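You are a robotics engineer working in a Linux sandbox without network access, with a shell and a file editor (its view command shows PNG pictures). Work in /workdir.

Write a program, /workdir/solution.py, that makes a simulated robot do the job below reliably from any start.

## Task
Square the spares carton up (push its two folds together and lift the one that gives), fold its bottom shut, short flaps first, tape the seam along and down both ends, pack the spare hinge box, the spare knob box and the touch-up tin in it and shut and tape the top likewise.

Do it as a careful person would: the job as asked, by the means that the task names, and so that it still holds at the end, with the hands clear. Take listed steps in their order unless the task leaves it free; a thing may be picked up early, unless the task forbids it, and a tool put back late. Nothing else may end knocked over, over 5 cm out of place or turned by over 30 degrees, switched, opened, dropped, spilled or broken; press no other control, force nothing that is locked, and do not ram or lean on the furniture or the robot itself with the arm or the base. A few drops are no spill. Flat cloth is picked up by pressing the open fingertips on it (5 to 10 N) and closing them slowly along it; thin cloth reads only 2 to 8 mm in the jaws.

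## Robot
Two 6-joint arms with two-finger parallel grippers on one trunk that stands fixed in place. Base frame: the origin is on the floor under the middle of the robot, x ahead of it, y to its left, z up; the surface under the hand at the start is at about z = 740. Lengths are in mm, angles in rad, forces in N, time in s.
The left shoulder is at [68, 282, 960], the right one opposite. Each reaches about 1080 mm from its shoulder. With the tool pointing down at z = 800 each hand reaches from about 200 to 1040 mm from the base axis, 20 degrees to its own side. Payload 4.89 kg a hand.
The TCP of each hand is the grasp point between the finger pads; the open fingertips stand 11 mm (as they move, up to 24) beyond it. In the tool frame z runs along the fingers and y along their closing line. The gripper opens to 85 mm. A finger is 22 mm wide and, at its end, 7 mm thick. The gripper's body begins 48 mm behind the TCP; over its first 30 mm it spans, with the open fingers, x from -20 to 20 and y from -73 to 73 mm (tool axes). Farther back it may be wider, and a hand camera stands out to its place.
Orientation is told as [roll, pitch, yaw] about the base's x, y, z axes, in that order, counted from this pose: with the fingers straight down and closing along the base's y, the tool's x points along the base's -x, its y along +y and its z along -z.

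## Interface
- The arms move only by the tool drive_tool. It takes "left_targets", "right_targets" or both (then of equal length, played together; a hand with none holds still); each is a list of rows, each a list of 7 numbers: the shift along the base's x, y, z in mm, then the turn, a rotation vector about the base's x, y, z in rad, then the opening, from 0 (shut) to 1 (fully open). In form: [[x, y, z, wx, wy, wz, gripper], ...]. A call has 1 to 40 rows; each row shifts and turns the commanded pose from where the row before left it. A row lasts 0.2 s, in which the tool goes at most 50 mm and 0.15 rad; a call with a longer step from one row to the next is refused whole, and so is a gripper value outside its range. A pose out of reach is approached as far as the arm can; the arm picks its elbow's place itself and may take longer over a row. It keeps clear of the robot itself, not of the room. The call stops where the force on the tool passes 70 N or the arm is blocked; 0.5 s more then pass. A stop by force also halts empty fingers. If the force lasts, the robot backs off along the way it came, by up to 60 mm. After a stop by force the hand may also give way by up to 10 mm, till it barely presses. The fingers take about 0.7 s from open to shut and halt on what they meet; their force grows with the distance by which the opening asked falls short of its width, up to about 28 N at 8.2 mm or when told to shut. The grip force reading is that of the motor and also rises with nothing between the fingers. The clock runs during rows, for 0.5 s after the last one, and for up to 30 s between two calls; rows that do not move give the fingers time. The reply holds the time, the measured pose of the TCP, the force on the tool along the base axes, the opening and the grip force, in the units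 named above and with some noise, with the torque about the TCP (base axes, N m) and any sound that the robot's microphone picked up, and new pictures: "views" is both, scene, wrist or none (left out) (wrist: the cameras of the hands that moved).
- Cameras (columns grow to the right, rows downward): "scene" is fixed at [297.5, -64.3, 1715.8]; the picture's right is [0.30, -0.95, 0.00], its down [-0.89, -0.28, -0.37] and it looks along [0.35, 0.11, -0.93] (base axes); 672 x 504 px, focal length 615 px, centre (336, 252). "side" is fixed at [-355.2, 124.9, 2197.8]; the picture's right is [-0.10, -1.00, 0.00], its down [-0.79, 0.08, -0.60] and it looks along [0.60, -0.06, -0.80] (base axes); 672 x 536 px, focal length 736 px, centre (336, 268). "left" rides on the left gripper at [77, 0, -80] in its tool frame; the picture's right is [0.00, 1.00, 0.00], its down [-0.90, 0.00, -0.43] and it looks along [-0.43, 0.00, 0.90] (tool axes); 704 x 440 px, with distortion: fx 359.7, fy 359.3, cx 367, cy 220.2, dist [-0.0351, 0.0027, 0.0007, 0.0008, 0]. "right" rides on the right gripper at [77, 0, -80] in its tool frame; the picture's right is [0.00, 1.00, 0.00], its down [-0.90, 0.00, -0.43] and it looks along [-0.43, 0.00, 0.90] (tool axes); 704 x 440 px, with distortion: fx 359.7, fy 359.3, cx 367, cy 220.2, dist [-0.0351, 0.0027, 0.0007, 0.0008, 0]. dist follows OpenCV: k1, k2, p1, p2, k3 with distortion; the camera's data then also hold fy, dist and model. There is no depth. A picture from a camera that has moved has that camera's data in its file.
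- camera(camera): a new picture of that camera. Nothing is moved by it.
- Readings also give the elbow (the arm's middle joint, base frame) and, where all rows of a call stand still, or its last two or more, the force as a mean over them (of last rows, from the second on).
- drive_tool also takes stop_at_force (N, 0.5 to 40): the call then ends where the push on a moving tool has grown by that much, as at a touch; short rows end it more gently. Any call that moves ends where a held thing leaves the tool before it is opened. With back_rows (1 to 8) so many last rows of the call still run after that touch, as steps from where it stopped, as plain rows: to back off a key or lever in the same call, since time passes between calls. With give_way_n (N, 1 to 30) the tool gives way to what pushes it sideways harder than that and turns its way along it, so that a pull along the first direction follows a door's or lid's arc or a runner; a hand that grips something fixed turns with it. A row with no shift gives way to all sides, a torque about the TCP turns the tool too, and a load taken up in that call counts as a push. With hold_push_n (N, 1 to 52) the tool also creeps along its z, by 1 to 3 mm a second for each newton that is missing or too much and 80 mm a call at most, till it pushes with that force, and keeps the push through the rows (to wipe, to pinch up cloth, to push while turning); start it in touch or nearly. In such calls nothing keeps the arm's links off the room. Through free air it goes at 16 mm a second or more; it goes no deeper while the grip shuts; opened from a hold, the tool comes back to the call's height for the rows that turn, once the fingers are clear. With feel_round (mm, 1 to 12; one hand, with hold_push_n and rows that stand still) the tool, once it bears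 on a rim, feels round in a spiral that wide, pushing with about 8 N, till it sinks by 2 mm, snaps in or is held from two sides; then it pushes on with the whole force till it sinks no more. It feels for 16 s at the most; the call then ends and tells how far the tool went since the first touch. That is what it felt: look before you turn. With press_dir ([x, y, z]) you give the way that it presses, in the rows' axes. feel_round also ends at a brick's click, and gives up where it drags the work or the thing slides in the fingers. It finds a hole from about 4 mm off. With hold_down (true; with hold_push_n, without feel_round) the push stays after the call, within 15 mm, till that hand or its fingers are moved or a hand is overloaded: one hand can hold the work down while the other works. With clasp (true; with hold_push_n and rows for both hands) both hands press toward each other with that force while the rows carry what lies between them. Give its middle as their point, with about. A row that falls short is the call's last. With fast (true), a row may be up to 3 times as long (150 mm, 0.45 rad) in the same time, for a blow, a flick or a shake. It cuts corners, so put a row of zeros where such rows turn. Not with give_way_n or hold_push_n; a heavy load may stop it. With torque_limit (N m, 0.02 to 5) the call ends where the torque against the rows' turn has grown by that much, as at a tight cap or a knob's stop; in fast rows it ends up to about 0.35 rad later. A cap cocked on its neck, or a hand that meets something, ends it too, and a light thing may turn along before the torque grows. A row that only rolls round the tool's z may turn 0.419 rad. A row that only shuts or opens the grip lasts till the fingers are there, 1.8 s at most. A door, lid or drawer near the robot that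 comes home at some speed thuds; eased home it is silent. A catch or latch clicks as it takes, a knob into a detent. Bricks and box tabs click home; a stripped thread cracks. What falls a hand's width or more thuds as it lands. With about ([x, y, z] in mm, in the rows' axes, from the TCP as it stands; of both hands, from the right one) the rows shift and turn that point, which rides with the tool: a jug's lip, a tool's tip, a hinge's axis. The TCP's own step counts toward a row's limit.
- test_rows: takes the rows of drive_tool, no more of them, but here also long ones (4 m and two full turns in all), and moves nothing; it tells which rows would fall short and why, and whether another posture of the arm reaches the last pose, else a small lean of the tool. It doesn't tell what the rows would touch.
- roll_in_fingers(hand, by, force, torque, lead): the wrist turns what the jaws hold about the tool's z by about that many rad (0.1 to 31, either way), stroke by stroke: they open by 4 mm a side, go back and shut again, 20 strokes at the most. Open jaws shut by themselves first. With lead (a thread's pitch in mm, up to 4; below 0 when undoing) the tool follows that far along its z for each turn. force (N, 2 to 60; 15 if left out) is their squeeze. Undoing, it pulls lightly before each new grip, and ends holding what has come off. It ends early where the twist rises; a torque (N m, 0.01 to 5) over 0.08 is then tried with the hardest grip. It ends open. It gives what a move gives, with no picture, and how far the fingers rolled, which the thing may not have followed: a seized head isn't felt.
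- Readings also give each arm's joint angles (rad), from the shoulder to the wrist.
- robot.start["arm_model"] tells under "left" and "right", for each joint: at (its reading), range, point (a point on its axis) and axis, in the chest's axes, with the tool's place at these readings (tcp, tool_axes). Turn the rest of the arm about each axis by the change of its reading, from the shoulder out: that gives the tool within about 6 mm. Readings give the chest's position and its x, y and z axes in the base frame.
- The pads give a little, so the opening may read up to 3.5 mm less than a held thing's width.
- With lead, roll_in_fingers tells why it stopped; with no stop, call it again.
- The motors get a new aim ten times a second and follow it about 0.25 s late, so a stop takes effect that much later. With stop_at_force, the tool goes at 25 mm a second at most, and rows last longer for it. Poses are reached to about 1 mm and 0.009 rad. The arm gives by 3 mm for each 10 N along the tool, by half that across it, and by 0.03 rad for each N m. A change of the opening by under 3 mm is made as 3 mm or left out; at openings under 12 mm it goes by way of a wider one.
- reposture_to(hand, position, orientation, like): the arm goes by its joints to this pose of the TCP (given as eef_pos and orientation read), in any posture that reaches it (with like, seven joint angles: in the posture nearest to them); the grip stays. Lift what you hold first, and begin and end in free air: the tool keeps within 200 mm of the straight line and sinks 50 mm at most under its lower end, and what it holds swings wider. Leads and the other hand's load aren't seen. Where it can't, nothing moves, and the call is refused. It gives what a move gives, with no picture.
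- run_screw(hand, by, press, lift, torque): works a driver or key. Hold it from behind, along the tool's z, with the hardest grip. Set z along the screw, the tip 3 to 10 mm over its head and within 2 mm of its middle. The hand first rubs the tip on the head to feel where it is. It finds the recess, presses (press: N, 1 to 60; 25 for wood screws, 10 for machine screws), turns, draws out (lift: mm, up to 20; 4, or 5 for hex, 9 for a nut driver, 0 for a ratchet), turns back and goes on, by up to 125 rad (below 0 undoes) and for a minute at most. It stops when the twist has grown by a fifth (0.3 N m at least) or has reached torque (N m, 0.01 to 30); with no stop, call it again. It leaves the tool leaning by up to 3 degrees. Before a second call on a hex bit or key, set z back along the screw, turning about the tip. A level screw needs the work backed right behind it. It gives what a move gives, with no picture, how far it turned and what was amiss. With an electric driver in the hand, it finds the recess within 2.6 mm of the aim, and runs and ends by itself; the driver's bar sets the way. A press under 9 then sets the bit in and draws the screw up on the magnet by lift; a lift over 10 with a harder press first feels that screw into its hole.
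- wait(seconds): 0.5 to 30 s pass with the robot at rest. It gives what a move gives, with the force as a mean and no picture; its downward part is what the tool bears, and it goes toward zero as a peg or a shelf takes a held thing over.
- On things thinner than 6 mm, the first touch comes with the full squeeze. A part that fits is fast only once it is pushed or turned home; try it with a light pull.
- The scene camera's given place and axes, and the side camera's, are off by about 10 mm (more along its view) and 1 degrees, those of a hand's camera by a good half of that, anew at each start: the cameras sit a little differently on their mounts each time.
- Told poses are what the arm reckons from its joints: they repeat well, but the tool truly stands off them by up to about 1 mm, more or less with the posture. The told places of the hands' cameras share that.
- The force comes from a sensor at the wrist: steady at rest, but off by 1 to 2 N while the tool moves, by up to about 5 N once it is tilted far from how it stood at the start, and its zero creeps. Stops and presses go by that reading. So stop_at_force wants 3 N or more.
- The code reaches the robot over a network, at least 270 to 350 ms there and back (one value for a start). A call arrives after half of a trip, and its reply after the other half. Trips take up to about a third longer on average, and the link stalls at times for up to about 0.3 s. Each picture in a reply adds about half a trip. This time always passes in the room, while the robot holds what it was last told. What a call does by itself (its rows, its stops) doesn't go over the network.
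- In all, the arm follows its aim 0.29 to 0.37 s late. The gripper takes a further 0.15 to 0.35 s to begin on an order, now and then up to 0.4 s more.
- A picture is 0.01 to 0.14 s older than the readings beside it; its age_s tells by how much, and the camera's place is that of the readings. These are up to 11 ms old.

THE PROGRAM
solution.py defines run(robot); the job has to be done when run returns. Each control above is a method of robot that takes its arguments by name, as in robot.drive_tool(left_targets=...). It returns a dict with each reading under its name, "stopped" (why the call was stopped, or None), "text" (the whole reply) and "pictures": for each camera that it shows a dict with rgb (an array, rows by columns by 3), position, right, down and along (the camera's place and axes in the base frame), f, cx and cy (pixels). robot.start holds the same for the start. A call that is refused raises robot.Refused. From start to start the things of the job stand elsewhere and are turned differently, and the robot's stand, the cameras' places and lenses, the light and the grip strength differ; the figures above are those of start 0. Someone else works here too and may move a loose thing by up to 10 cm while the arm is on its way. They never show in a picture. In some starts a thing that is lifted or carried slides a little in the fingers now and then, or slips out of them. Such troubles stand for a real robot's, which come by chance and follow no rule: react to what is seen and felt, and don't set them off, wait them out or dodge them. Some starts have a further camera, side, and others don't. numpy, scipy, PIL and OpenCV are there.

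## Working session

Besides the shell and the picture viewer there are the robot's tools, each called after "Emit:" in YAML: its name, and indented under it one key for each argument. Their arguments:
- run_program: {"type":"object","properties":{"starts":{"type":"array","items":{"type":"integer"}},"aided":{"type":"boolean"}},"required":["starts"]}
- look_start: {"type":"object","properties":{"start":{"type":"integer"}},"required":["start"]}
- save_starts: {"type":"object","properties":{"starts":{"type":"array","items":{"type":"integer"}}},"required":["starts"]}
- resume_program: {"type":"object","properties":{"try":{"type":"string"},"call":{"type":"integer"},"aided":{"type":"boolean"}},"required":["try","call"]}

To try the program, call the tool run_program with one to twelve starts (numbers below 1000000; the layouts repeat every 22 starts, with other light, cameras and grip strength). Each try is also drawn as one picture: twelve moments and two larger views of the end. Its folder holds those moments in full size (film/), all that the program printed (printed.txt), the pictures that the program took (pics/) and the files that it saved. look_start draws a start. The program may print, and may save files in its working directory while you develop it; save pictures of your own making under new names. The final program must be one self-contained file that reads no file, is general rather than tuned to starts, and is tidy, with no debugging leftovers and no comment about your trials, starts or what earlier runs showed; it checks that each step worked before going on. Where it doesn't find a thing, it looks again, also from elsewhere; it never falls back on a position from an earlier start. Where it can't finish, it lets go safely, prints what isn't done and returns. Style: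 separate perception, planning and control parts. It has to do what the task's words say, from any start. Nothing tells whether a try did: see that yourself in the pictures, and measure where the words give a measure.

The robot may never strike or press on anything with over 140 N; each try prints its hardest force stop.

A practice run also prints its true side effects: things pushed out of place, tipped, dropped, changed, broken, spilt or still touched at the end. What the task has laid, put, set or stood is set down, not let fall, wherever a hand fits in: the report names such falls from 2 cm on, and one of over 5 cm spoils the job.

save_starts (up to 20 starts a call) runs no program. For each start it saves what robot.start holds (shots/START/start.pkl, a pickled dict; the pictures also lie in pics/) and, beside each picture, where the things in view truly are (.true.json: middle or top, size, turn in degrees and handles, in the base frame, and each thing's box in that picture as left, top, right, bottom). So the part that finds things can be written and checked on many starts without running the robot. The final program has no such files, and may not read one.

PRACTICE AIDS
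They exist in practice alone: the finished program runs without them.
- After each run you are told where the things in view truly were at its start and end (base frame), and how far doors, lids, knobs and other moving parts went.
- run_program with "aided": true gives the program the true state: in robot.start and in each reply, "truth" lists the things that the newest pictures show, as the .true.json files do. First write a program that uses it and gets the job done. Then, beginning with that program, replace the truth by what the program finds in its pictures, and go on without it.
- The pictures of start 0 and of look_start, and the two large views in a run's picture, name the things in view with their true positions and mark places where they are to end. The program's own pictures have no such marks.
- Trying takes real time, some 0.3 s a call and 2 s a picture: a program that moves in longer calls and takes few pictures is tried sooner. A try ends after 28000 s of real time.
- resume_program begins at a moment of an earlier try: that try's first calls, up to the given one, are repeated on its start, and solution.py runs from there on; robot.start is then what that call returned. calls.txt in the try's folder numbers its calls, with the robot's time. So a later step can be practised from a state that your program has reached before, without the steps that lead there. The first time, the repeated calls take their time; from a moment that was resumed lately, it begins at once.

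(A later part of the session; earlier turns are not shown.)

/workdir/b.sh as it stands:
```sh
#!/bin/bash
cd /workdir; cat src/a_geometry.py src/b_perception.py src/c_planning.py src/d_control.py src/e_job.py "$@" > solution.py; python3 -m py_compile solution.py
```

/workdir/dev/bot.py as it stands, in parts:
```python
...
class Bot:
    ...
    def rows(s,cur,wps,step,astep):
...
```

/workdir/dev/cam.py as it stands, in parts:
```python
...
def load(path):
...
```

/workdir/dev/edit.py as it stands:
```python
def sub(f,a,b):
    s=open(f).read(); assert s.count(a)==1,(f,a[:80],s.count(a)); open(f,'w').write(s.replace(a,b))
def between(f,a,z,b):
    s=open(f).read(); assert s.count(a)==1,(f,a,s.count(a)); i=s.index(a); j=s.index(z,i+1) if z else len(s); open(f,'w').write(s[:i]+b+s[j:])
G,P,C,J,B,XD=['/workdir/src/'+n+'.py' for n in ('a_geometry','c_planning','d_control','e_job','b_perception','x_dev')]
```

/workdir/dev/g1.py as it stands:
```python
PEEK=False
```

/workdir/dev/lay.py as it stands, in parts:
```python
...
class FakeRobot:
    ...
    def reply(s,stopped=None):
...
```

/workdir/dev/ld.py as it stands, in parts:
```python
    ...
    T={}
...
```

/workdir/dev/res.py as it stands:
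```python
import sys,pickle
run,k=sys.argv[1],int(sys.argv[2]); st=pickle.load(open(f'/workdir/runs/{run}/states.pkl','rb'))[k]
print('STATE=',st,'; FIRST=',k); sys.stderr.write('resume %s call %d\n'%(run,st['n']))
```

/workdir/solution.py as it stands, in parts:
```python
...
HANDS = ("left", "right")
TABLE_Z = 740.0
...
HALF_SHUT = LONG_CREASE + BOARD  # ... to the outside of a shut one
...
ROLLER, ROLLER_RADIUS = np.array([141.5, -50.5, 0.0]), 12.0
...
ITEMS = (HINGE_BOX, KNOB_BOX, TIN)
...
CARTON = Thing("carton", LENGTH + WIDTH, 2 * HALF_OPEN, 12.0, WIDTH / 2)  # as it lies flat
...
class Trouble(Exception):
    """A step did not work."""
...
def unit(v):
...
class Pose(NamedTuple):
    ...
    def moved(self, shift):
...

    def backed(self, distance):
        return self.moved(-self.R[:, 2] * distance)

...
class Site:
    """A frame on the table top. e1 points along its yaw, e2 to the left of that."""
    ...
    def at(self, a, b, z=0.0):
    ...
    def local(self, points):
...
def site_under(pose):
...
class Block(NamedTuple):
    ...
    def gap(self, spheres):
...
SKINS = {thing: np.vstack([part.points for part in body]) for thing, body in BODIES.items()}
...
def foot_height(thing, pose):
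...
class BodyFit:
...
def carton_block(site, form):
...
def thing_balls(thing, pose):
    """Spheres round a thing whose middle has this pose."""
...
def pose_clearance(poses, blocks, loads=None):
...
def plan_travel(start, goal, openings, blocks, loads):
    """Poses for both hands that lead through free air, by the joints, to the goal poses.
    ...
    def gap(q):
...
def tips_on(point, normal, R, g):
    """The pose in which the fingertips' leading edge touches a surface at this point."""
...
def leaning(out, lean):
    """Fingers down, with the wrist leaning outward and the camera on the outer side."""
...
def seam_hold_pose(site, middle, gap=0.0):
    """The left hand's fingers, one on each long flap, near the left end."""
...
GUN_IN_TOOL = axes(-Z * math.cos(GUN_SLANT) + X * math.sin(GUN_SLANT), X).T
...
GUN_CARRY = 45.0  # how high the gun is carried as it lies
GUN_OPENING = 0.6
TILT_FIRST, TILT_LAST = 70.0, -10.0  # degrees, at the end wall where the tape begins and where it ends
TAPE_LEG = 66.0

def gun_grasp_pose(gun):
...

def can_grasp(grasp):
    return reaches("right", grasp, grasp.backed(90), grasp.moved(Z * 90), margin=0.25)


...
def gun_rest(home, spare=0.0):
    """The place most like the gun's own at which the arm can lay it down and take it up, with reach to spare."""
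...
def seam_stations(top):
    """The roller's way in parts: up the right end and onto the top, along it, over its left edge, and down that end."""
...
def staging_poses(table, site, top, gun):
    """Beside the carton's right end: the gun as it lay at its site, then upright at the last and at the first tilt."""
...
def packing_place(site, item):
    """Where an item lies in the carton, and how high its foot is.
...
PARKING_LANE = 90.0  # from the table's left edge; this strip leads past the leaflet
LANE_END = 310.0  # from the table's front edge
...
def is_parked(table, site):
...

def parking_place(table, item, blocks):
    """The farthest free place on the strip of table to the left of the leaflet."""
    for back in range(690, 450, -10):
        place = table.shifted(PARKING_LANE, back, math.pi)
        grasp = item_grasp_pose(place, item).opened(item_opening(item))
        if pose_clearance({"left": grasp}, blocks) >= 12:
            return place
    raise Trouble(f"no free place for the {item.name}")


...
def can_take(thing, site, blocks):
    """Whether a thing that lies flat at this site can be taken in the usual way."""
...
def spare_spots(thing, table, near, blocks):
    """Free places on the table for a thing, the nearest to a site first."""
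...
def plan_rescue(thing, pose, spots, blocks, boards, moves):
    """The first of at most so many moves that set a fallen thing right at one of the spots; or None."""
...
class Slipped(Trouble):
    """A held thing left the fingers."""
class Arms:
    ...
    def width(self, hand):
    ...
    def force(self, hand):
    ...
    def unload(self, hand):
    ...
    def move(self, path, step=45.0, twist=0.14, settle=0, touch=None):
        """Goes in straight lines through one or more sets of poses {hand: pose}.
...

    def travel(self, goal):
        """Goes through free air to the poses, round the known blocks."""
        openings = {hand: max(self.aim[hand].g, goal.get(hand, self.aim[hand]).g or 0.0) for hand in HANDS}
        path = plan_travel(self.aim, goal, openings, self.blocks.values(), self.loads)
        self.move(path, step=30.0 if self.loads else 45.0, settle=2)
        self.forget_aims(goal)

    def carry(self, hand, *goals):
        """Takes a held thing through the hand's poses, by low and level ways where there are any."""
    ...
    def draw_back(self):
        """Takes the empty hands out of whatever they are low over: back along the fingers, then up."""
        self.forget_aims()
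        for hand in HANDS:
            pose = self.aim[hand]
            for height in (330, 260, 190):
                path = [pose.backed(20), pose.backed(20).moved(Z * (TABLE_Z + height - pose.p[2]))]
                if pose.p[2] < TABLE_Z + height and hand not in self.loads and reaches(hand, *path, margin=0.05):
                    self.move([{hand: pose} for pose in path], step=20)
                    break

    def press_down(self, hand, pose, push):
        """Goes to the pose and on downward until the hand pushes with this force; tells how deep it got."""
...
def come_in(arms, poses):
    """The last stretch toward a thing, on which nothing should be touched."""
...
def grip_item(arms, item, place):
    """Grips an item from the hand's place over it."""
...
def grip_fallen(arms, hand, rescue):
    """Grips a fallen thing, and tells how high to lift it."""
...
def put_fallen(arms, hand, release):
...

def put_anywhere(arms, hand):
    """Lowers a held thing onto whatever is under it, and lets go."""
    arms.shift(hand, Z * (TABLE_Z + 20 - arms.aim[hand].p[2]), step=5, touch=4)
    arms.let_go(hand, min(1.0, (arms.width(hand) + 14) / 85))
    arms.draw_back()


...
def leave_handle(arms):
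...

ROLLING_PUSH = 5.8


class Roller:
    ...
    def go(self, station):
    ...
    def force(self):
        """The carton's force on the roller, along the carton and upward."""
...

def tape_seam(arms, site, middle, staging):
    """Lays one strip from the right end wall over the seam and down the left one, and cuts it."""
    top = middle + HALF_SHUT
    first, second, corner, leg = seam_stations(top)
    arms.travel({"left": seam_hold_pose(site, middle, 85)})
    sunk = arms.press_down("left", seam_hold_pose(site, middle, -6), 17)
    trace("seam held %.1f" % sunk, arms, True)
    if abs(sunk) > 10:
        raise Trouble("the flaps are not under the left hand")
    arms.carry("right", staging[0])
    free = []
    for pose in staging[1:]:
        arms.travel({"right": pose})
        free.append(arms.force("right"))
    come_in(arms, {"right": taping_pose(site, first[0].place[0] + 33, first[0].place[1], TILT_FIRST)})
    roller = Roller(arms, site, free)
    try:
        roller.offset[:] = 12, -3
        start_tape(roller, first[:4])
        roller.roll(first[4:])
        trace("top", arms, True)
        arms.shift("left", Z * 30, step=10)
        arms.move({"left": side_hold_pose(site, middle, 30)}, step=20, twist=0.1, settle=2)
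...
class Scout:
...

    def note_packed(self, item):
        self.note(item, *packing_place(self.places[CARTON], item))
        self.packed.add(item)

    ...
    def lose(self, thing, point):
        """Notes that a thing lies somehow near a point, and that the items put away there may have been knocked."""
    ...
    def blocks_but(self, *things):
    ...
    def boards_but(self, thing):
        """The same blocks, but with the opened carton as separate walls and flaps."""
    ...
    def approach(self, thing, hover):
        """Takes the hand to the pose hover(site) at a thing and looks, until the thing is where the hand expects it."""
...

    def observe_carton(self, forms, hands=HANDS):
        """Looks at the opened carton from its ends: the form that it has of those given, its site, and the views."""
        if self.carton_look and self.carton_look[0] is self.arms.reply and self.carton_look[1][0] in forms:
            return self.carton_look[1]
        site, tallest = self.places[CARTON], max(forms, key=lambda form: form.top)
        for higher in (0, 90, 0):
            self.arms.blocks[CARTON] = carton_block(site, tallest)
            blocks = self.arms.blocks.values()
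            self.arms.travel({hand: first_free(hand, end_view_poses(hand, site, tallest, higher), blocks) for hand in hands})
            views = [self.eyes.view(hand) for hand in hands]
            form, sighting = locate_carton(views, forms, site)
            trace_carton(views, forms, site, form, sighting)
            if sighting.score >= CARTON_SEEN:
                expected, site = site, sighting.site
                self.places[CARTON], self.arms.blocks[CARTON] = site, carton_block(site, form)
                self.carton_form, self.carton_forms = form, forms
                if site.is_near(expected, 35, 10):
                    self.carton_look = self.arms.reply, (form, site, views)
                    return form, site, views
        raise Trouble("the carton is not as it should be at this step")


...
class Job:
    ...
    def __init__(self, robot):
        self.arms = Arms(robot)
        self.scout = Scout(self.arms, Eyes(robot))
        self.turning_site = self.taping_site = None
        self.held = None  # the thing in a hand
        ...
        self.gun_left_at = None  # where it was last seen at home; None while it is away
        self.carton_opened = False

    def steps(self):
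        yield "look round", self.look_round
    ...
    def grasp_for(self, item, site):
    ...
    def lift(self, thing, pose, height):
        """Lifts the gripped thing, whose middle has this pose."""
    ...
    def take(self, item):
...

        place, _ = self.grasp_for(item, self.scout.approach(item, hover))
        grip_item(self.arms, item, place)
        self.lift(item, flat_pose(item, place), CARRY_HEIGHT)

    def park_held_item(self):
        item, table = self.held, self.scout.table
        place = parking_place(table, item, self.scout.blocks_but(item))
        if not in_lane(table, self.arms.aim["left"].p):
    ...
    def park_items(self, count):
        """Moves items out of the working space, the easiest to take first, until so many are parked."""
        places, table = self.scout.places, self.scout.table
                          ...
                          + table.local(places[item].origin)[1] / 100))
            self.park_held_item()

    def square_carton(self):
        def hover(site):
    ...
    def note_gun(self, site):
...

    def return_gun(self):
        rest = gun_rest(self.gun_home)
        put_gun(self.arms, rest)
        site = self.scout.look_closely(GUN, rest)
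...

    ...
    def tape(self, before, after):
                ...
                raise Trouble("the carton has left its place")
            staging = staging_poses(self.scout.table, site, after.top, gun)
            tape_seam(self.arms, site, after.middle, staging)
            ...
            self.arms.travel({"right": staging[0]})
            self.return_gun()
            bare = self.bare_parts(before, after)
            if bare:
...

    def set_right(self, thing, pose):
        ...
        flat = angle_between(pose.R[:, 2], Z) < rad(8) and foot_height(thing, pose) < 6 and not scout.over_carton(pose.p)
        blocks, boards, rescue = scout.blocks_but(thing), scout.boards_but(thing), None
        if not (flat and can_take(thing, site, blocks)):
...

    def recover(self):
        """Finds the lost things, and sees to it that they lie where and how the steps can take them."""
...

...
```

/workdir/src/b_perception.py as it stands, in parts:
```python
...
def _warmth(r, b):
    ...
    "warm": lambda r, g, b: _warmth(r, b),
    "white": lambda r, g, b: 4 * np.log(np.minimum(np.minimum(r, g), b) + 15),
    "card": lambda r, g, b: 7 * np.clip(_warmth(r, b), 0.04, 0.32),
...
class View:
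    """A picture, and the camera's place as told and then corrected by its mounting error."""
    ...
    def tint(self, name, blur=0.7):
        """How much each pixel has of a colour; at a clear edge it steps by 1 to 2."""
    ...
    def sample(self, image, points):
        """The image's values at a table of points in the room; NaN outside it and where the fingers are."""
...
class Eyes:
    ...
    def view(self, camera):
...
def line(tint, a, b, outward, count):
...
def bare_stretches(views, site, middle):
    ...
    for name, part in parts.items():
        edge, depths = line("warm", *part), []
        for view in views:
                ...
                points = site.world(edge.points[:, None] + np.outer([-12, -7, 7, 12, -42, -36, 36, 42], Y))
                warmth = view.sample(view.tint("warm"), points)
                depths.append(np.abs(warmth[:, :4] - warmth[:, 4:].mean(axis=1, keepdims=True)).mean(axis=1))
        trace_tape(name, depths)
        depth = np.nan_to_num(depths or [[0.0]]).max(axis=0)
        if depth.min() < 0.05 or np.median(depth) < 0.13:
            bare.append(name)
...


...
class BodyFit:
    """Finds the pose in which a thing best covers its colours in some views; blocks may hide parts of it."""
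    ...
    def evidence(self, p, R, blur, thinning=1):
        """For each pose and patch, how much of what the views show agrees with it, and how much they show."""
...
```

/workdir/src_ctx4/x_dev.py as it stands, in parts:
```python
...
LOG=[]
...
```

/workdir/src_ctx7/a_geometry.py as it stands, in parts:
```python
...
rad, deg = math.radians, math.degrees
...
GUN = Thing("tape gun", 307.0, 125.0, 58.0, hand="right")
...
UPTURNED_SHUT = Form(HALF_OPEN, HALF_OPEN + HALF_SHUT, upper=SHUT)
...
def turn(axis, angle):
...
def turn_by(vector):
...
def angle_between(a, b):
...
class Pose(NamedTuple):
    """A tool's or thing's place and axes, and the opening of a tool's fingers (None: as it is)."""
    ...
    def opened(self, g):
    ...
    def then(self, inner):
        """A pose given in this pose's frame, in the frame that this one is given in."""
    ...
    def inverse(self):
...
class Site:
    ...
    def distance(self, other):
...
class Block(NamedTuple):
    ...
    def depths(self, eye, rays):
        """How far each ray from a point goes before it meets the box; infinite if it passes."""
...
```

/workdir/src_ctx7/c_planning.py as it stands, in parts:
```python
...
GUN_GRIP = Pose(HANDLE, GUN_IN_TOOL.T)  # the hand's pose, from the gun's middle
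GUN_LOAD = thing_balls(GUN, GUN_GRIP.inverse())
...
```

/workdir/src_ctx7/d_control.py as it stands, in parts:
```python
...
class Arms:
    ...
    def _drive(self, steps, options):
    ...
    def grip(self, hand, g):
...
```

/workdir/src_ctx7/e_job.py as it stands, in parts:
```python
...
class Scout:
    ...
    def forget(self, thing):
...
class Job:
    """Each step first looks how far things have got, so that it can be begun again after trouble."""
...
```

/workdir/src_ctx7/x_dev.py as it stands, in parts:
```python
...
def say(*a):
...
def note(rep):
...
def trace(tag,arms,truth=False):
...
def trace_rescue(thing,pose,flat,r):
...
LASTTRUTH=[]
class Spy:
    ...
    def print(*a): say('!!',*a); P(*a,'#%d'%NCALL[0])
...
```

```bash
cd /workdir; python3 - <<'E'
exec(open('dev/edit.py').read())
sub(B,'''    "white": lambda''','''    "amber": lambda r, g, b: _warmth(r, b) + np.log((r + 4) / (g + 4)),
    "white": lambda''')
sub(B,'''line("warm", *part), []''','''line("amber", *part), []''')
sub(B,'''                warmth = view.sample(view.tint("warm"), points)
                depths.append(np.abs(warmth[:, :4] - warmth[:, 4:].mean(axis=1, keepdims=True)).mean(axis=1))''',
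'''                amber = view.sample(view.tint(edge.tint), points)
                depths.append(np.abs(amber[:, :4] - amber[:, 4:].mean(axis=1, keepdims=True)).mean(axis=1))''')
sub(B,"depth.min() < 0.05 or np.median(depth) < 0.13","depth.min() < 0.08 or np.median(depth) < 0.17")
open(B,'a').write('''

def gun_in_hand(view, hand, grip):
    """The tape gun's pose in a hand that took it with this grip; since then it may have slid and swung in the fingers."""
    fit, best = BodyFit(GUN, [view], []), np.array([40.0, 0.0, 0.0])

    def pose(slide, across, swing):
        return Pose(0 * X, turn(Y, rad(swing))).then(grip.inverse()).then(Pose(X * slide + Z * across, np.eye(3)))

    for reach, step in (((60, 0, 56), 4), ((10, 8, 8), 2), ((2, 2, 2), 0.5)):
        tries = best + list(itertools.product(*(np.arange(-extent, extent + 0.1, step) for extent in reach)))
        p, R, _ = zip(*(hand.then(pose(*amounts)) for amounts in tries))
        best = tries[fit.evidence(np.array(p), np.array(R), max(1.5, step), 2)[0].sum(axis=1).argmax()]
    trace_hand(best)
    return pose(*best)
''')
open(XD,'a').write('''def trace_hand(b): say('    in hand #%d'%NCALL[0],b)\n''')
E
cat > /tmp/t11.py <<'E'
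exec(open('/workdir/dev/ld.py').read())
st=pickle.load(open('/workdir/runs/044_start65/states.pkl','rb'))[7]
P=pickle.load(open('/workdir/runs/045_start65/pics.pkl','rb'))[1]
v=View('right',P,np.array(st['err']['right']))
hand=Pose(np.array([849.3,-210.5,1018.3]),np.array([[-0.699,-0.711,0.073],[-0.421,0.493,0.762],[-0.578,0.502,-0.644]]))
t=time.time(); g=hand.then(gun_in_hand(v,hand,GUN_GRIP)); print(OUT,g.p,deg(angle_between(g.R[:,2],Z)),time.time()-t)
E
python3 /tmp/t11.py; grep -n "^BODIES" -B42 -A12 src/b_perception.py | cut -d- -f2- | cut -c1-170
```

```text
['    in hand #0 [ 90.  -10.  -16.5]'] [ 833.34 -137.6   891.27] 104.15079460883258 0.414365291595459

    rows = [(*(middle + out * radius + Z * z), *out) for out in ring(radius) for z in _spread(-height / 2, height / 2, step)]
    rows += [(*(middle + out * r + up * height / 2), *up) for r in _spread(0, radius, step) for out in ring(r) for up in (Z, -Z)]
    return np.array(rows)


def patch(tint, skin):
    skin = np.random.default_rng(0).permutation(skin).astype(np.float32)
    return Patch(tint, skin[:, :3], skin[:, 3:])


def box_body(item, paint):
    """A coloured box with a label on most of its top and of one long side."""
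    half = np.array([item.length, item.width, item.height]) / 2
    skin = cuboid_skin(-half, half, 6.7)
    _, y, z, _, normal_y, normal_z = skin.T
    label = ((normal_z > 0) & (y < half[1] / 2)) | ((normal_y < 0) & (z < half[2] / 2))
    return [patch(paint, skin[~label]), patch("print", skin[label])]


def tin_body(item):
    """A bright tin with a red band under its lid and a red line at its foot."""
    def stripe(middle, height, step):
        skin = cylinder_skin(Z * middle, item.width / 2 - 0.7, height, step)
        return patch("red stripe", skin[skin[:, 5] == 0])

    skin = cylinder_skin(0 * Z, item.width / 2 - 0.5, item.height, 4.2)
    plain = (skin[:, 5] != 0) | (np.abs(skin[:, 2] + 4) < 10)
    return [stripe(12.7, 7.0, 2.3), stripe(-18.0, 2.0, 4.0), patch("print", skin[plain])]


def gun_body():
    """The red handle and hub, and the tape on the roll and the roller; a plate hides part of the underside."""
    roll = cylinder_skin(ROLL, ROLL_RADIUS, 50, 7.5)
    roll = roll[(roll[:, 5] > -0.5) | (roll[:, 1] > ROLL[1] + 8)]
    hub = np.linalg.norm(roll[:, :2] - ROLL[:2], axis=1) < 37
    handle = cuboid_skin((-152.5, -28, -13), (-18, -5, 13), 7.5)
    roller = cylinder_skin(ROLLER, ROLLER_RADIUS, 50, 7.5)
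    return [patch("red paint", np.vstack([handle[handle[:, 3] < 0.5], roll[hub]])),
            patch("tape", np.vstack([roll[~hub], roller[roller[:, 3:5].sum(axis=1) > 0.5]]))]


441:BODIES = {HINGE_BOX: box_body(HINGE_BOX, "blue paint"), KNOB_BOX: box_body(KNOB_BOX, "green paint"),
          TIN: tin_body(TIN), GUN: gun_body()}  # the first patch has the colour that gives the thing away
SKINS = {thing: np.vstack([part.points for part in body]) for thing, body in BODIES.items()}
SKINS[GUN] = np.vstack([SKINS[GUN], [(0, -30, -29), (40, 15, -29), (140, -50, -29)]]).astype(np.float32)  # its plate
BODY_SEEN = 0.2  # the score from which a body counts as seen


def under_middle(thing, R):
    """How far a thing reaches down from its middle in one orientation, or in each of several."""
    return -(R[..., 2, :] @ SKINS[thing].T).min(axis=-1)


def foot_height(thing, pose):
```

```bash
cd /workdir; python3 - <<'E'
exec(open('dev/edit.py').read())
between(B,'def gun_in_hand(',None,'''def roller_shift(view, hand, grip):
    """How far the tape gun's roller has moved, by sliding and swinging in the fingers, in a hand that took it with this grip."""
    fit, best = BodyFit(GUN, [view], []), np.array([40.0, 0.0, 0.0])

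    def pose(slide, across, swing):
        return hand.then(Pose(0 * X, turn(Y, rad(swing)))).then(grip.inverse()).then(Pose(X * slide + Z * across, np.eye(3)))

    for reach, step in (((60, 0, 56), 4), ((6, 4, 6), 2), ((2, 0, 2), 0.5)):
        tries = best + list(itertools.product(*(np.arange(-extent, extent + 0.1, step) for extent in reach)))
        p, R, _ = zip(*(pose(*amounts) for amounts in tries))
        best = tries[fit.evidence(np.array(p), np.array(R), max(1.5, step), 2)[0].sum(axis=1).argmax()]
    now, before = pose(*best), pose(0, 0, 0)
    trace_hand(best, hand)
    return float(np.linalg.norm(now.p - before.p + (now.R - before.R) @ ROLLER))
''')
sub(XD,"def trace_hand(b): say('    in hand #%d'%NCALL[0],b)","""def trace_hand(b,hand):
    a=JOB[0] and JOB[0].arms; g=hand.then(GUN_GRIP.inverse()); t=[t for t in LASTTRUTH if 'gun' in t['name']]
    say('    in hand #%d'%NCALL[0],b,t and (t[0]['centre']-g.p)@g.R,t and '%.0f'%(t[0]['tilt']-deg(angle_between(g.R[:,2],Z))),a and a.reply['right_torque'],a and a.width('right'))
    if LOG: LOG[-1].update(tag='in hand',hand=(hand.p,hand.R))
def trace_drag(thing,way): say('  drag',thing.name,way and (way[2].p-way[1].p)@JOB[0].scout.table.R)""")

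# planning
sub(P,'''def parking_place(table, item, blocks):''','''def overpasses(table, item, sites):
    """Over how many of the other items at these sites an item has to be carried, now or later, if it is parked first."""
    way = np.linspace(sites[item].origin, table.at(PARKING_LANE, LANE_END), 20)
    return sum(ITEMS.index(other) > ITEMS.index(item) or np.linalg.norm(way - site.origin, axis=1).min() < 70
               for other, site in sites.items() if other is not item)


def parking_place(table, item, blocks):''')
sub(P,'''def can_grasp(grasp):''','''def holds_gun_level(hand):
    return angle_between(hand.R @ GUN_IN_TOOL[:, 2], Z) < 0.3


def can_grasp(grasp):''')
open(P,'a').write('''

def plan_drag(thing, pose, table, blocks, boards):
    """The hand's poses to press on a cramped thing and slide it to where it has more room: above, first, last; or None."""
    hand, skin = thing.hand, pose.p + SKINS[thing] @ pose.R.T
    walls = [board for board in boards if board.middle[2] + np.abs(board.R[2]) @ board.half > skin[:, 2].min() + 8]
    ways = [turn(Z, k * math.pi / 8) @ table.e1 for k in range(16)]

    def room(shift):
        spheres = thing_balls(thing, pose.moved(shift))
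        return min(40, table.local(spheres[:, :3])[:, :2].min() - 25, *(wall.gap(spheres) for wall in walls))

    def presses(shift):
        point = pose.p + unit(shift) * 8
        top = skin[np.linalg.norm((skin - point)[:, :2], axis=1) < 16, 2].max()
        for lean, out in itertools.product(np.radians([0, 12, 24]), ways):
            yield tips_on(np.array([*point[:2], top]), Z, leaning(out, lean), 0.2)

    cramped = room(0 * X)
    shifts = [way * length for way in ways for length in (15, 25, 40, 60, 90, 130)
              if room(way * length) > cramped + 8 and min(room(way * part) for part in range(5, length, 10)) > min(cramped, 3) - 2]
    for shift in sorted(shifts, key=lambda shift: 0.05 * np.linalg.norm(shift) - room(shift))[:8]:
        for first in presses(shift):
            rise = next((rise for rise in (50, 120, 190) if pose_clearance({hand: first.moved(Z * rise)}, blocks) >= 10), 220)
            if all(pose_clearance({hand: first.moved(step + Z * height)}, boards) >= 0
                   for step in (0 * X, shift) for height in (0, rise / 2, rise)):
                return first.moved(Z * rise), first, first.moved(shift)
    return None
''')

# control
sub(C,'''    def travel(self, goal):
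        """Goes through free air to the poses, round the known blocks."""
        openings = {hand: max(self.aim[hand].g, goal.get(hand, self.aim[hand]).g or 0.0) for hand in HANDS}
        path = plan_travel(self.aim, goal, openings, self.blocks.values(), self.loads)
        self.move(path, step=30.0 if self.loads else 45.0, settle=2)
''','''    def way_to(self, goal):
        """A path through free air to the poses, round the known blocks."""
        openings = {hand: max(self.aim[hand].g, goal.get(hand, self.aim[hand]).g or 0.0) for hand in HANDS}
        return plan_travel(self.aim, goal, openings, self.blocks.values(), self.loads)

    def travel(self, goal):
        self.move(self.way_to(goal), step=30.0 if self.loads else 45.0, settle=2)
''')
sub(C,'''def put_anywhere(arms, hand):''','''def drag_fallen(arms, hand, above, first, last):
    """Presses the fingertips on a fallen thing and slides it along."""
    arms.travel({hand: above})
    found = (not arms.move({hand: first.moved(Z * 15)}, step=10, touch=6, settle=2)
             and arms.move({hand: first.moved(-Z * 12)}, step=2, touch=3.5))
    if found:
        arms.press_down(hand, arms.aim[hand], 7)
        trace("pressed %.1f" % (arms.aim[hand].p[2] - first.p[2]), arms)
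        arms.shift(hand, last.p - first.p, step=5, touch=14, settle=2)
        trace("dragged %.1f" % np.linalg.norm(arms.aim[hand].p - last.p), arms)
    arms.move({hand: arms.aim[hand].at_height(above.p[2])}, step=20)
    if not found:
        raise Trouble("a fallen thing is not under the fingers")


def put_anywhere(arms, hand):''')
sub(C,'''    arms.shift(hand, Z * (TABLE_Z + 20 - arms.aim[hand].p[2]), step=5, touch=4)''','''    arms.move({hand: arms.aim[hand].at_height(TABLE_Z + 20)}, step=5, touch=4)''')
sub(C,'''                path = [pose.backed(20), pose.backed(20).moved(Z * (TABLE_Z + height - pose.p[2]))]''',
'''                path = [pose.backed(20), pose.backed(20).at_height(TABLE_Z + height)]''')
sub(G,'''    def backed(self, distance):''','''    def at_height(self, z):
        return self.moved(Z * (z - self.p[2]))

    def backed(self, distance):''')
sub(C,'''ROLLING_PUSH = 5.8
''','''def lay_gun_down(arms, gun):
    """Turns a tape gun that sits askew in the fingers level, with its nose always just over the table, and lets go."""
    grasp = gun_grasp_pose(gun)
    above = grasp.moved(Z * GUN_CARRY)
    for poses in arms.way_to({"right": above})[::-4][::-1]:
        arms.move({"right": arms.aim["right"].at_height(above.p[2])}, step=5, touch=4)
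        trace("nose %.0f" % (arms.aim["right"].p[2] - TABLE_Z), arms)
        arms.shift("right", Z * 12, step=6)
        arms.move({"right": poses["right"].at_height(arms.aim["right"].p[2])}, step=20, twist=0.1)
    arms.move({"right": grasp}, step=4, touch=15)
    trace("laid %.0f" % (arms.aim["right"].p[2] - grasp.p[2]), arms)
    arms.unload("right")
    leave_handle(arms)


ROLLING_PUSH = 5.8
''')
between(C,'def tape_seam(','    come_in(arms, {"right": taping_pose','''def hold_seam(arms, site, middle):
    """Presses both long flaps shut with the left hand."""
    arms.travel({"left": seam_hold_pose(site, middle, 85)})
    sunk = arms.press_down("left", seam_hold_pose(site, middle, -6), 17)
    trace("seam held %.1f" % sunk, arms, True)
    if abs(sunk) > 10:
        raise Trouble("the flaps are not under the left hand")


def raise_gun(arms, poses):
    """Turns the tape gun upright through these poses, and tells the force that is read in each."""
    free = []
    for pose in poses:
        arms.travel({"right": pose})
        free.append(arms.force("right"))
    return free


def tape_seam(arms, site, middle, free):
    """Lays one strip from the right end wall over the held seam and down the left one, and cuts it."""
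    top = middle + HALF_SHUT
    first, second, corner, leg = seam_stations(top)
''')

# job
sub(J,'''    def note_packed(self, item):
        self.note(item, *packing_place(self.places[CARTON], item))
''','''    def note_packed(self, item, *place):
        self.note(item, *place or packing_place(self.places[CARTON], item))
''')
sub(J,'''    def observe_carton(self, forms''','''    def gun_sits_well(self):
        """Whether the tape gun is in the right hand as it was gripped."""
        return roller_shift(self.eyes.view("right"), self.arms.pose("right"), GUN_GRIP) < 30

    def observe_carton(self, forms''')
sub(J,'''        place, _ = self.grasp_for(item, self.scout.approach(item, hover))
        grip_item(self.arms, item, place)
''','''        place, _ = self.grasp_for(item, self.scout.approach(item, hover))
        try:
            grip_item(self.arms, item, place)
        except Trouble:
            self.scout.lose(item, place.origin)
            raise
''')
between(J,'''        """Moves items out of the working space, the easiest''','            self.park_held_item()\n\n    def square','''        """Moves items out of the working space until so many are parked: those first that the hand has room to take."""
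        places, table = self.scout.places, self.scout.table
        for _ in ITEMS:
            waiting = {item: places[item] for item in ITEMS if not is_parked(table, places[item])}
            if len(ITEMS) - len(waiting) >= count:
                return
            self.take(max(waiting, key=lambda item: min(self.grasp_for(item, places[item])[1], 5)
                          - overpasses(table, item, waiting)))
''')
sub(J,'''    def return_gun(self):
        rest = gun_rest(self.gun_home)
''','''    def check_gun(self):
        if not self.scout.gun_sits_well():
            raise Slipped("the tape gun has slid in the fingers")

    def return_gun(self):
        upright, rest = not holds_gun_level(self.arms.aim["right"]), gun_rest(self.gun_home)
        if upright:
            self.arms.carry("right", self.staging[1])
        if not self.scout.gun_sits_well():
            lay_gun_down(self.arms, Site(self.scout.table.at(*GUN_SPARE_PLACE), rest.yaw))
            raise Slipped("the tape gun has to be taken anew")
        if upright:
            self.arms.travel({"right": self.staging[0]})
''')
between(J,'''            staging = staging_poses(self.scout.table''','            self.return_gun()\n            bare','''            self.staging = staging_poses(self.scout.table, site, after.top, gun)
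            hold_seam(self.arms, site, after.middle)
            self.arms.carry("right", self.staging[0])
            self.check_gun()
            free = raise_gun(self.arms, self.staging[1:])
            self.check_gun()
            tape_seam(self.arms, site, after.middle, free)
            self.arms.blocks[CARTON] = carton_block(site, after)
''')
sub(J,'''        self.carton_opened = False

    def steps''','''        self.staging = None  # the poses by which it was last turned upright
        self.carton_opened = False

    def steps''')
sub(P,'''GUN_OPENING = 0.6
''','''GUN_OPENING = 0.6
GUN_SPARE_PLACE = (750, 140)  # on the table, where it has room however far it sticks out of the hand
''')
between(J,'        blocks, boards, rescue = scout.blocks_but(thing)','    def recover(self)','''        blocks, boards = scout.blocks_but(thing), scout.boards_but(thing)
        if not (flat and can_take(thing, site, blocks)) and self.move_fallen(thing, pose, blocks, boards):
            return
        if flat:
            scout.note(thing, site)
            if thing is GUN:
                self.note_gun(site)
        elif inside:
            scout.note_packed(thing, site, foot_height(thing, pose))
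        else:
            raise Trouble(f"the {thing.name} lies where the hand cannot take it")

    def move_fallen(self, thing, pose, blocks, boards):
        """Lifts a fallen thing into a better pose, or else slides it to where it has more room; tells whether it could."""
        near = gun_rest(self.gun_home) if thing is GUN and self.gun_home else site_under(pose)
        spots = spare_spots(thing, self.scout.table, near, blocks)
        rescue = next(filter(None, (plan_rescue(thing, pose, spots, blocks, boards, moves) for moves in (1, 2, 3))), None)
        trace_rescue(thing, pose, None, rescue)
        if rescue:
            self.lift(thing, pose, grip_fallen(self.arms, thing.hand, rescue))
            put_fallen(self.arms, thing.hand, rescue.release)
            self.held, self.scout.lost[thing] = None, self.arms.released_at
            return True
        way = plan_drag(thing, pose, self.scout.table, blocks, boards)
        trace_drag(thing, way)
        if way:
            drag_fallen(self.arms, thing.hand, *way)
            self.scout.lost[thing] = way[-1].p
        return bool(way)

''')
E
./b.sh src/x_dev.py dev/g1.py; python3 dev/lint.py solution.py 2>&1 | tail -5; cat /tmp/t8.py | cut -c1-260
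```

```text
undefined {}
unused ['SAVE', '_', '__init__', 'base64', 'run']
long lines [305, 635, 636, 726, 786, 790, 954, 1365, 1366, 1574, 1577, 2160, 2386, 2736, 2743, 2747, 2749, 2750, 2755, 2759, 2760, 2761, 2767, 2772, 2773, 2776, 2778, 2781, 2798, 2799, 2803, 2806] lines 2809
exec(open('/workdir/dev/lay.py').read())
import sys
rng=np.random.default_rng(1)
def desc(thing,pose,r,table):
    if not r: return 'NONE'
    g=pose.inverse().then(r.way_in[-1]); rest=r.release.then(g.inverse())
    return 'lean%.0f w%.0f -> %s up%s lean%.0f'%(deg(angle_between(r.way_in[-1].R[:,2],-Z)),r.width,table.local(rest.p)[:2].astype(int),np.round(rest.R[2],1)+0,deg(angle_between(r.release.R[:,2],-Z))),rest
def chain(thing,pose,sc,r,arms,gun):
    out=''
    for k in range(4):
        t0=time.time(); near=gun_rest(gun) if thing is GUN else site_under(pose); bl=sc.blocks_but(thing)
        res=next(filter(None,(plan_rescue(thing,pose,spare_spots(thing,sc.table,near,bl),bl,sc.boards_but(thing),m) for m in (1,2,3))),None)
        if not res: return out+' NONE %.0fs'%(time.time()-t0)
        d,rest=desc(thing,pose,res,sc.table); h=thing.hand; g=res.way_in[-1]
        r.put(arms,left=rest_pose('left').opened(1),right=rest_pose('right').opened(1)); r.put(arms,**{h:g.moved(Z*max(res.way_in[0].p[2]-g.p[2]-25,55))})
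        arms.loads[h]=thing_balls(thing,g.inverse().then(pose))
        try: arms.carry(h,res.release.moved(Z*70))
        except Trouble as e: d+=' TROUBLE %s'%e
        del arms.loads[h]; out+=' | '+d+' '+r.stat()+' %.0fs'%(time.time()-t0)
        if rest.R[2,2]>0.7: return out
        pose=rest
    return out+' LOOP'
for k in map(int,sys.argv[1:]):
    T,table,gun=layout(k); r=FakeRobot(); arms=Arms(r); sc=Scout(arms,None); sc.set_table(table); A,Bs=choose_sites(table)
    sc.places[CARTON]=Bs; sc.carton_form=UPRIGHT_OPEN; arms.blocks[CARTON]=carton_block(Bs,UPRIGHT_OPEN); s_c=table.local(Bs.origin)[0]
    for name,up in (('flat',Z),('flip',-Z),('flip',-Z),('E3',GUN_STANDING),('E3',GUN_STANDING),('E1',unit((.117,.99,0))),('E2',unit((.33,-.94,0)))):
        R=turn(Z,rng.uniform(0,6.28))@turn_onto(up,Z); xy=(rng.uniform(s_c+270,800),rng.uniform(120,200)); pose=Pose(table.at(*xy,under_middle(GUN,R)),R)
        print(k,name,np.int_(xy),chain(GUN,pose,sc,r,arms,gun))
    for thing,up,inside in ((HINGE_BOX,Y,0),(HINGE_BOX,-Z,0),(KNOB_BOX,X,0),(TIN,X,0),(TIN,-Z,0),(HINGE_BOX,Z,1),(HINGE_BOX,Y,1),(KNOB_BOX,-Z,1),(TIN,X,1),(TIN,X,1),(TIN,Z,1)):
        R=turn(Z,rng.uniform(0,6.28))@turn_onto(up+1e-4,Z); ext=np.abs(SKINS[thing]@R.T@Bs.R).max(axis=0)
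        p=Bs.at(rng.uniform(-1,1)*(120-ext[0]),rng.uniform(-1,1)*(85-ext[1]),3.5) if inside else table.at(rng.uniform(70,s_c+50),rng.uniform(290,310))
        pose=Pose(p+Z*under_middle(thing,R),R)
        print(k,thing.name[-9:],up,'in' if inside else 'out',Bs.local(p)[:2].astype(int),chain(thing,pose,sc,r,arms,gun))
```

```bash
cd /workdir; python3 dev/res.py 044_start65 7 > dev/g4.py; cat >> dev/g4.py <<'E'
STATE['n']=618; STATE['g']={'left':0.8,'right':0.0}; LAST=7
_set=set_state
def set_state(j,d):
    _set(j,d); sc=j.scout; gun=sc.places[GUN]; j.gun_home=gun; j.gun_left_at=None; sc.forget(GUN); j.held=GUN; j.arms.loads['right']=GUN_LOAD
    j.arms.aim['right']=j.arms.aim['right'].opened(0.0); j.arms.aim['left']=j.arms.aim['left'].opened(0.8)
    sc.carton_form=UPTURNED_SHUT; sc.carton_forms=(UPTURNED_SHUT,); j.arms.blocks[CARTON]=carton_block(sc.places[CARTON],UPTURNED_SHUT)
    j.staging=staging_poses(sc.table,sc.places[CARTON],UPTURNED_SHUT.top,gun)
    tape=j.tape
    def first(*a): j.tape=tape; j.check_gun(); tape(*a)
    j.tape=first
E
./b.sh src/x_dev.py dev/g4.py
```

```text
resume 044_start65 call 150
```

Emit:
resume_program:
  try: "044_start65"
  call: 618
  aided: true

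```text
start 65: the program ran to its end; ended at 1880 s after 59 calls; force stops 0; side effects: none; picture: runs/046_start65/film.png
truly, at the start (base frame, mm): spares carton middle [781.0, -109.0, 742.0], turned -45.0 degrees; spare hinge box middle [542.0, -15.0, 760.0], turned 33.0 degrees; spares carton inside top [750.0, -141.0, 828.0], turned -45.0 degrees; spare knob box middle [586.0, 193.0, 760.0], turned 154.0 degrees; touch-up tin middle [669.0, 122.0, 761.0], turned -83.0 degrees; spares carton left bottom flap middle [693.0, -147.0, 749.0], turned to 0.0 degrees (shut 90.0, open 0.0); spares carton front bottom flap middle [715.0, -175.0, 742.0], turned to 0.0 degrees (shut 90.0, open 0.0); spares carton left wall middle [757.0, -84.0, 749.0], turned to 2.0 degrees (shut 90.0, open 0.0); spares carton back bottom flap middle [834.0, -296.0, 752.0], turned to 0.0 degrees (shut 90.0, open 0.0); carton leaflet middle [987.0, 94.0, 873.0], turned -41.0 degrees
truly, at the end (base frame, mm): spares carton middle [548.0, -109.0, 876.0], turned -35.0 degrees; spare hinge box middle [744.0, 333.0, 760.0], turned -45.0 degrees; spares carton inside top [597.0, -38.0, 921.0], turned -35.0 degrees; spare knob box middle [807.0, 397.0, 760.0], turned 135.0 degrees; touch-up tin middle [871.0, 460.0, 761.0], turned -158.0 degrees; red tape gun middle [1048.0, -398.0, 769.0], turned 55.0 degrees; earplugs middle [1170.0, -689.0, 755.0], turned -40.0 degrees; teal tray middle [1322.0, -601.0, 757.0], turned -45.0 degrees; pocket tape middle [1236.0, -755.0, 755.0], turned -51.0 degrees
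truly, parts that move: spares carton left bottom flap turns from 90 (shut) to 0 (open) degrees: 0 at the start, 0 to 90 on the way, 90 at the end; spares carton front bottom flap turns from 90 (shut) to 0 (open) degrees: 0 at the start, 0 to 90.2 on the way, 90.2 at the end; spares carton left wall turns from 90 (shut) to 0 (open) degrees: 2 at the start, 2 to 89.5 on the way, 89.5 at the end; spares carton back bottom flap turns from 90 (shut) to 0 (open) degrees: 0 at the start, 0 to 90.3 on the way, 90.3 at the end; spares carton back wall turns from 90 (shut) to 0 (open) degrees: 90.5 at the start, 90.5 to 90.5 on the way, 90.5 at the end; spares carton right bottom flap turns from 90 (shut) to 0 (open) degrees: 90 at the start, 90 to 90 on the way, 90 at the end; spares carton front top flap turns from 90 (shut) to 0 (open) degrees: 0.5 at the start, 0.5 to 0.5 on the way, 0.5 at the end; spares carton back top flap turns from 90 (shut) to 0 (open) degrees: 1.8 at the start, 1.5 to 1.8 on the way, 1.5 at the end
Trouble in the step 'tape its bottom': the tape gun has slid in the fingers. #619
Trouble in letting go: the tape gun has to be taken anew. #647
DONE
calls 677 real 125
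```

```bash
cd /workdir; cut -c1-200 runs/046_start65/out.txt
```

```text
STEP 7 tape its bottom #618 t1732 real0
    in hand #619 [ 89.5  -4.  -18. ] [48.2  1.9 77.9] -28 [0.41, -0.49, -0.13] 21.6
!! Trouble in the step 'tape its bottom': the tape gun has slid in the fingers.
    STOP #620 stopped in row 5 (left hand): the held thing left the tool; the commanded pose is now the measured one [532.3   7.7 989.6] [ 849.6 -210.6 1018.2] 68.4 21.6 t1734
    in hand #623 [102.  -4. -19.] [49.5  0.1 76.9] -20 [0.67, -0.28, -0.05] 21.6
  nose 183 #624 |l F[-0.1 -0.5  1.3] w68.4 |r F[-2.4 -1.9 -5. ] w21.6 
  nose 128 #627 |l F[-0.1 -0.7  1.3] w68.4 |r F[-2.4 -3.1 -4.3] w21.6 
  nose 116 #630 |l F[-0.7 -0.6  1.3] w68.4 |r F[-2.  -2.7 -4.1] w21.6 
  nose 81 #633 |l F[-0.5 -0.9  1.3] w68.4 |r F[-2.1 -2.  -5.1] w21.6 
  nose 74 #636 |l F[-0.3 -0.8  1.3] w68.4 |r F[-1.9 -1.3 -4.8] w21.6 
  nose 74 #639 |l F[-0.4 -0.8  1.5] w68.4 |r F[-2.2 -0.7 -5.2] w21.6 
  nose 74 #642 |l F[-0.6 -1.   1.6] w68.4 |r F[-1.8 -1.1 -4.9] w21.6 
  laid 0 #645 |l F[-0.4 -1.1  1.4] w68.4 |r F[-1.8 -0.9 -5. ] w21.6 
!! Trouble in letting go: the tape gun has to be taken anew.
  carton UPTURNED_SHUT #651 [-9.   7.1] 1.5 s0.78 true [ -2.5 -86.4 136. ] y-0.2 t90 bbf=90 fbf=90 lbf=90 lw=90 rbf=90
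  inspect tape gun #660 table [765.2 209.8  29.2] up [0.0, -0.02, 1.0] yaw47 foot0 s0.48 err [ 1.9 -1.   0.2] truetilt 0 yaw 47.0
  carton UPTURNED_SHUT #663 [-1.8  0.3] 0.2 s0.69 true [ -1.1 -86.7 136. ] y-0.4 t90 bbf=90 fbf=90 lbf=90 lw=90 rbf=90
    tape the right end [70 68 70 69 70 69 69 71]
    tape the top [87 72 73 74 69 68 70 73 77 78 75 73 73 72 69 70 71 73 73 75 71 71 70 66]
    tape the left end [64 64 62 57 56 56 56 53]
  close tape gun [1010.1 -354.5] 47 s0.83 err [ 1.8 -1.2] -0.1 z29 t0
  gun #669 |l F[ 0.2 -0.1  1.2] w85.2 |r F[-0.4 -2.3 -0.8] w23.2 
    in hand #671 [ 7. -4. -2.] [-2.1  0.6  0.1] -0 [-0.07, -0.22, -0.21] 23.2
  put True 0.7 #674 |l F[-0.   0.4  1.2] w85.2 |r F[-0.9 -1.  -3. ] w23.2 
  close tape gun [1049.5 -398. ] 55 s0.91 err [ 0.9 -1.2] 0.0 z29 t0
```

```bash
cd /workdir; cat > dev/g5.py <<'E'
PEEK=False
import random
INJ={}; RND=[None]; _drive=Spy.drive_tool; _attempt=Job.attempt; STEPNAME=['']
def attempt(s,name,step): STEPNAME[0]=name; return _attempt(s,name,step)
Job.attempt=attempt
def drive_tool(s,**k):
    j=JOB[0]; th=j.held
    if RND[0] is None: RND[0]=random.Random(str(s.start['left_eef_pos'])+str(np.asarray(s.start['pictures']['scene']['rgb']).sum())); INJ['tapeat']=RND[0].choice(['tape its bottom','tape its top'])
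    if th and th.hand in j.arms.loads and th.hand+'_targets' in k and not j.scout.lost and 'stop_at_force' not in k:
        h=th.hand; rows=k[h+'_targets']; p=j.arms.aim[h]; name=STEPNAME[0]
        key,span=(name,14) if name.startswith('pack') else ('park',70) if name.startswith('clear') else ('gun',36) if name==INJ['tapeat'] else (None,0)
        if key and key not in INJ: INJ[key]=RND[0].randint(1,span)
        for i,r in enumerate(rows if key else []):
            p=Pose(p.p+r[:3],turn_by(r[3:6])@p.R)
            ok=key=='park' or (key=='gun' and not holds_gun_level(p)) or (key.startswith('pack') and p.p[2]>890 and j.scout.places[CARTON].distance(Site(p.p,0))<150)
            INJ[key]-=bool(ok)
            if ok and INJ[key]==0:
                _drive(s,**{h+'_targets':rows[:i+1]}); g=min(1,(j.arms.width(h)+25)/85)
                r=dict(_drive(s,**{h+'_targets':[[0,0,0,0,0,0,g]]*6})); r['stopped']='(%s hand): the held thing left the tool'%h
                c=j.scout.places.get(CARTON); say('    INJECT',th.name,'#%d'%NCALL[0],'table',j.scout.table.local(p.p),'carton',c and c.local(p.p)); return r
    return _drive(s,**k)
Spy.drive_tool=drive_tool
E
./b.sh src/x_dev.py dev/g5.py
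```

```text
(no output)
```

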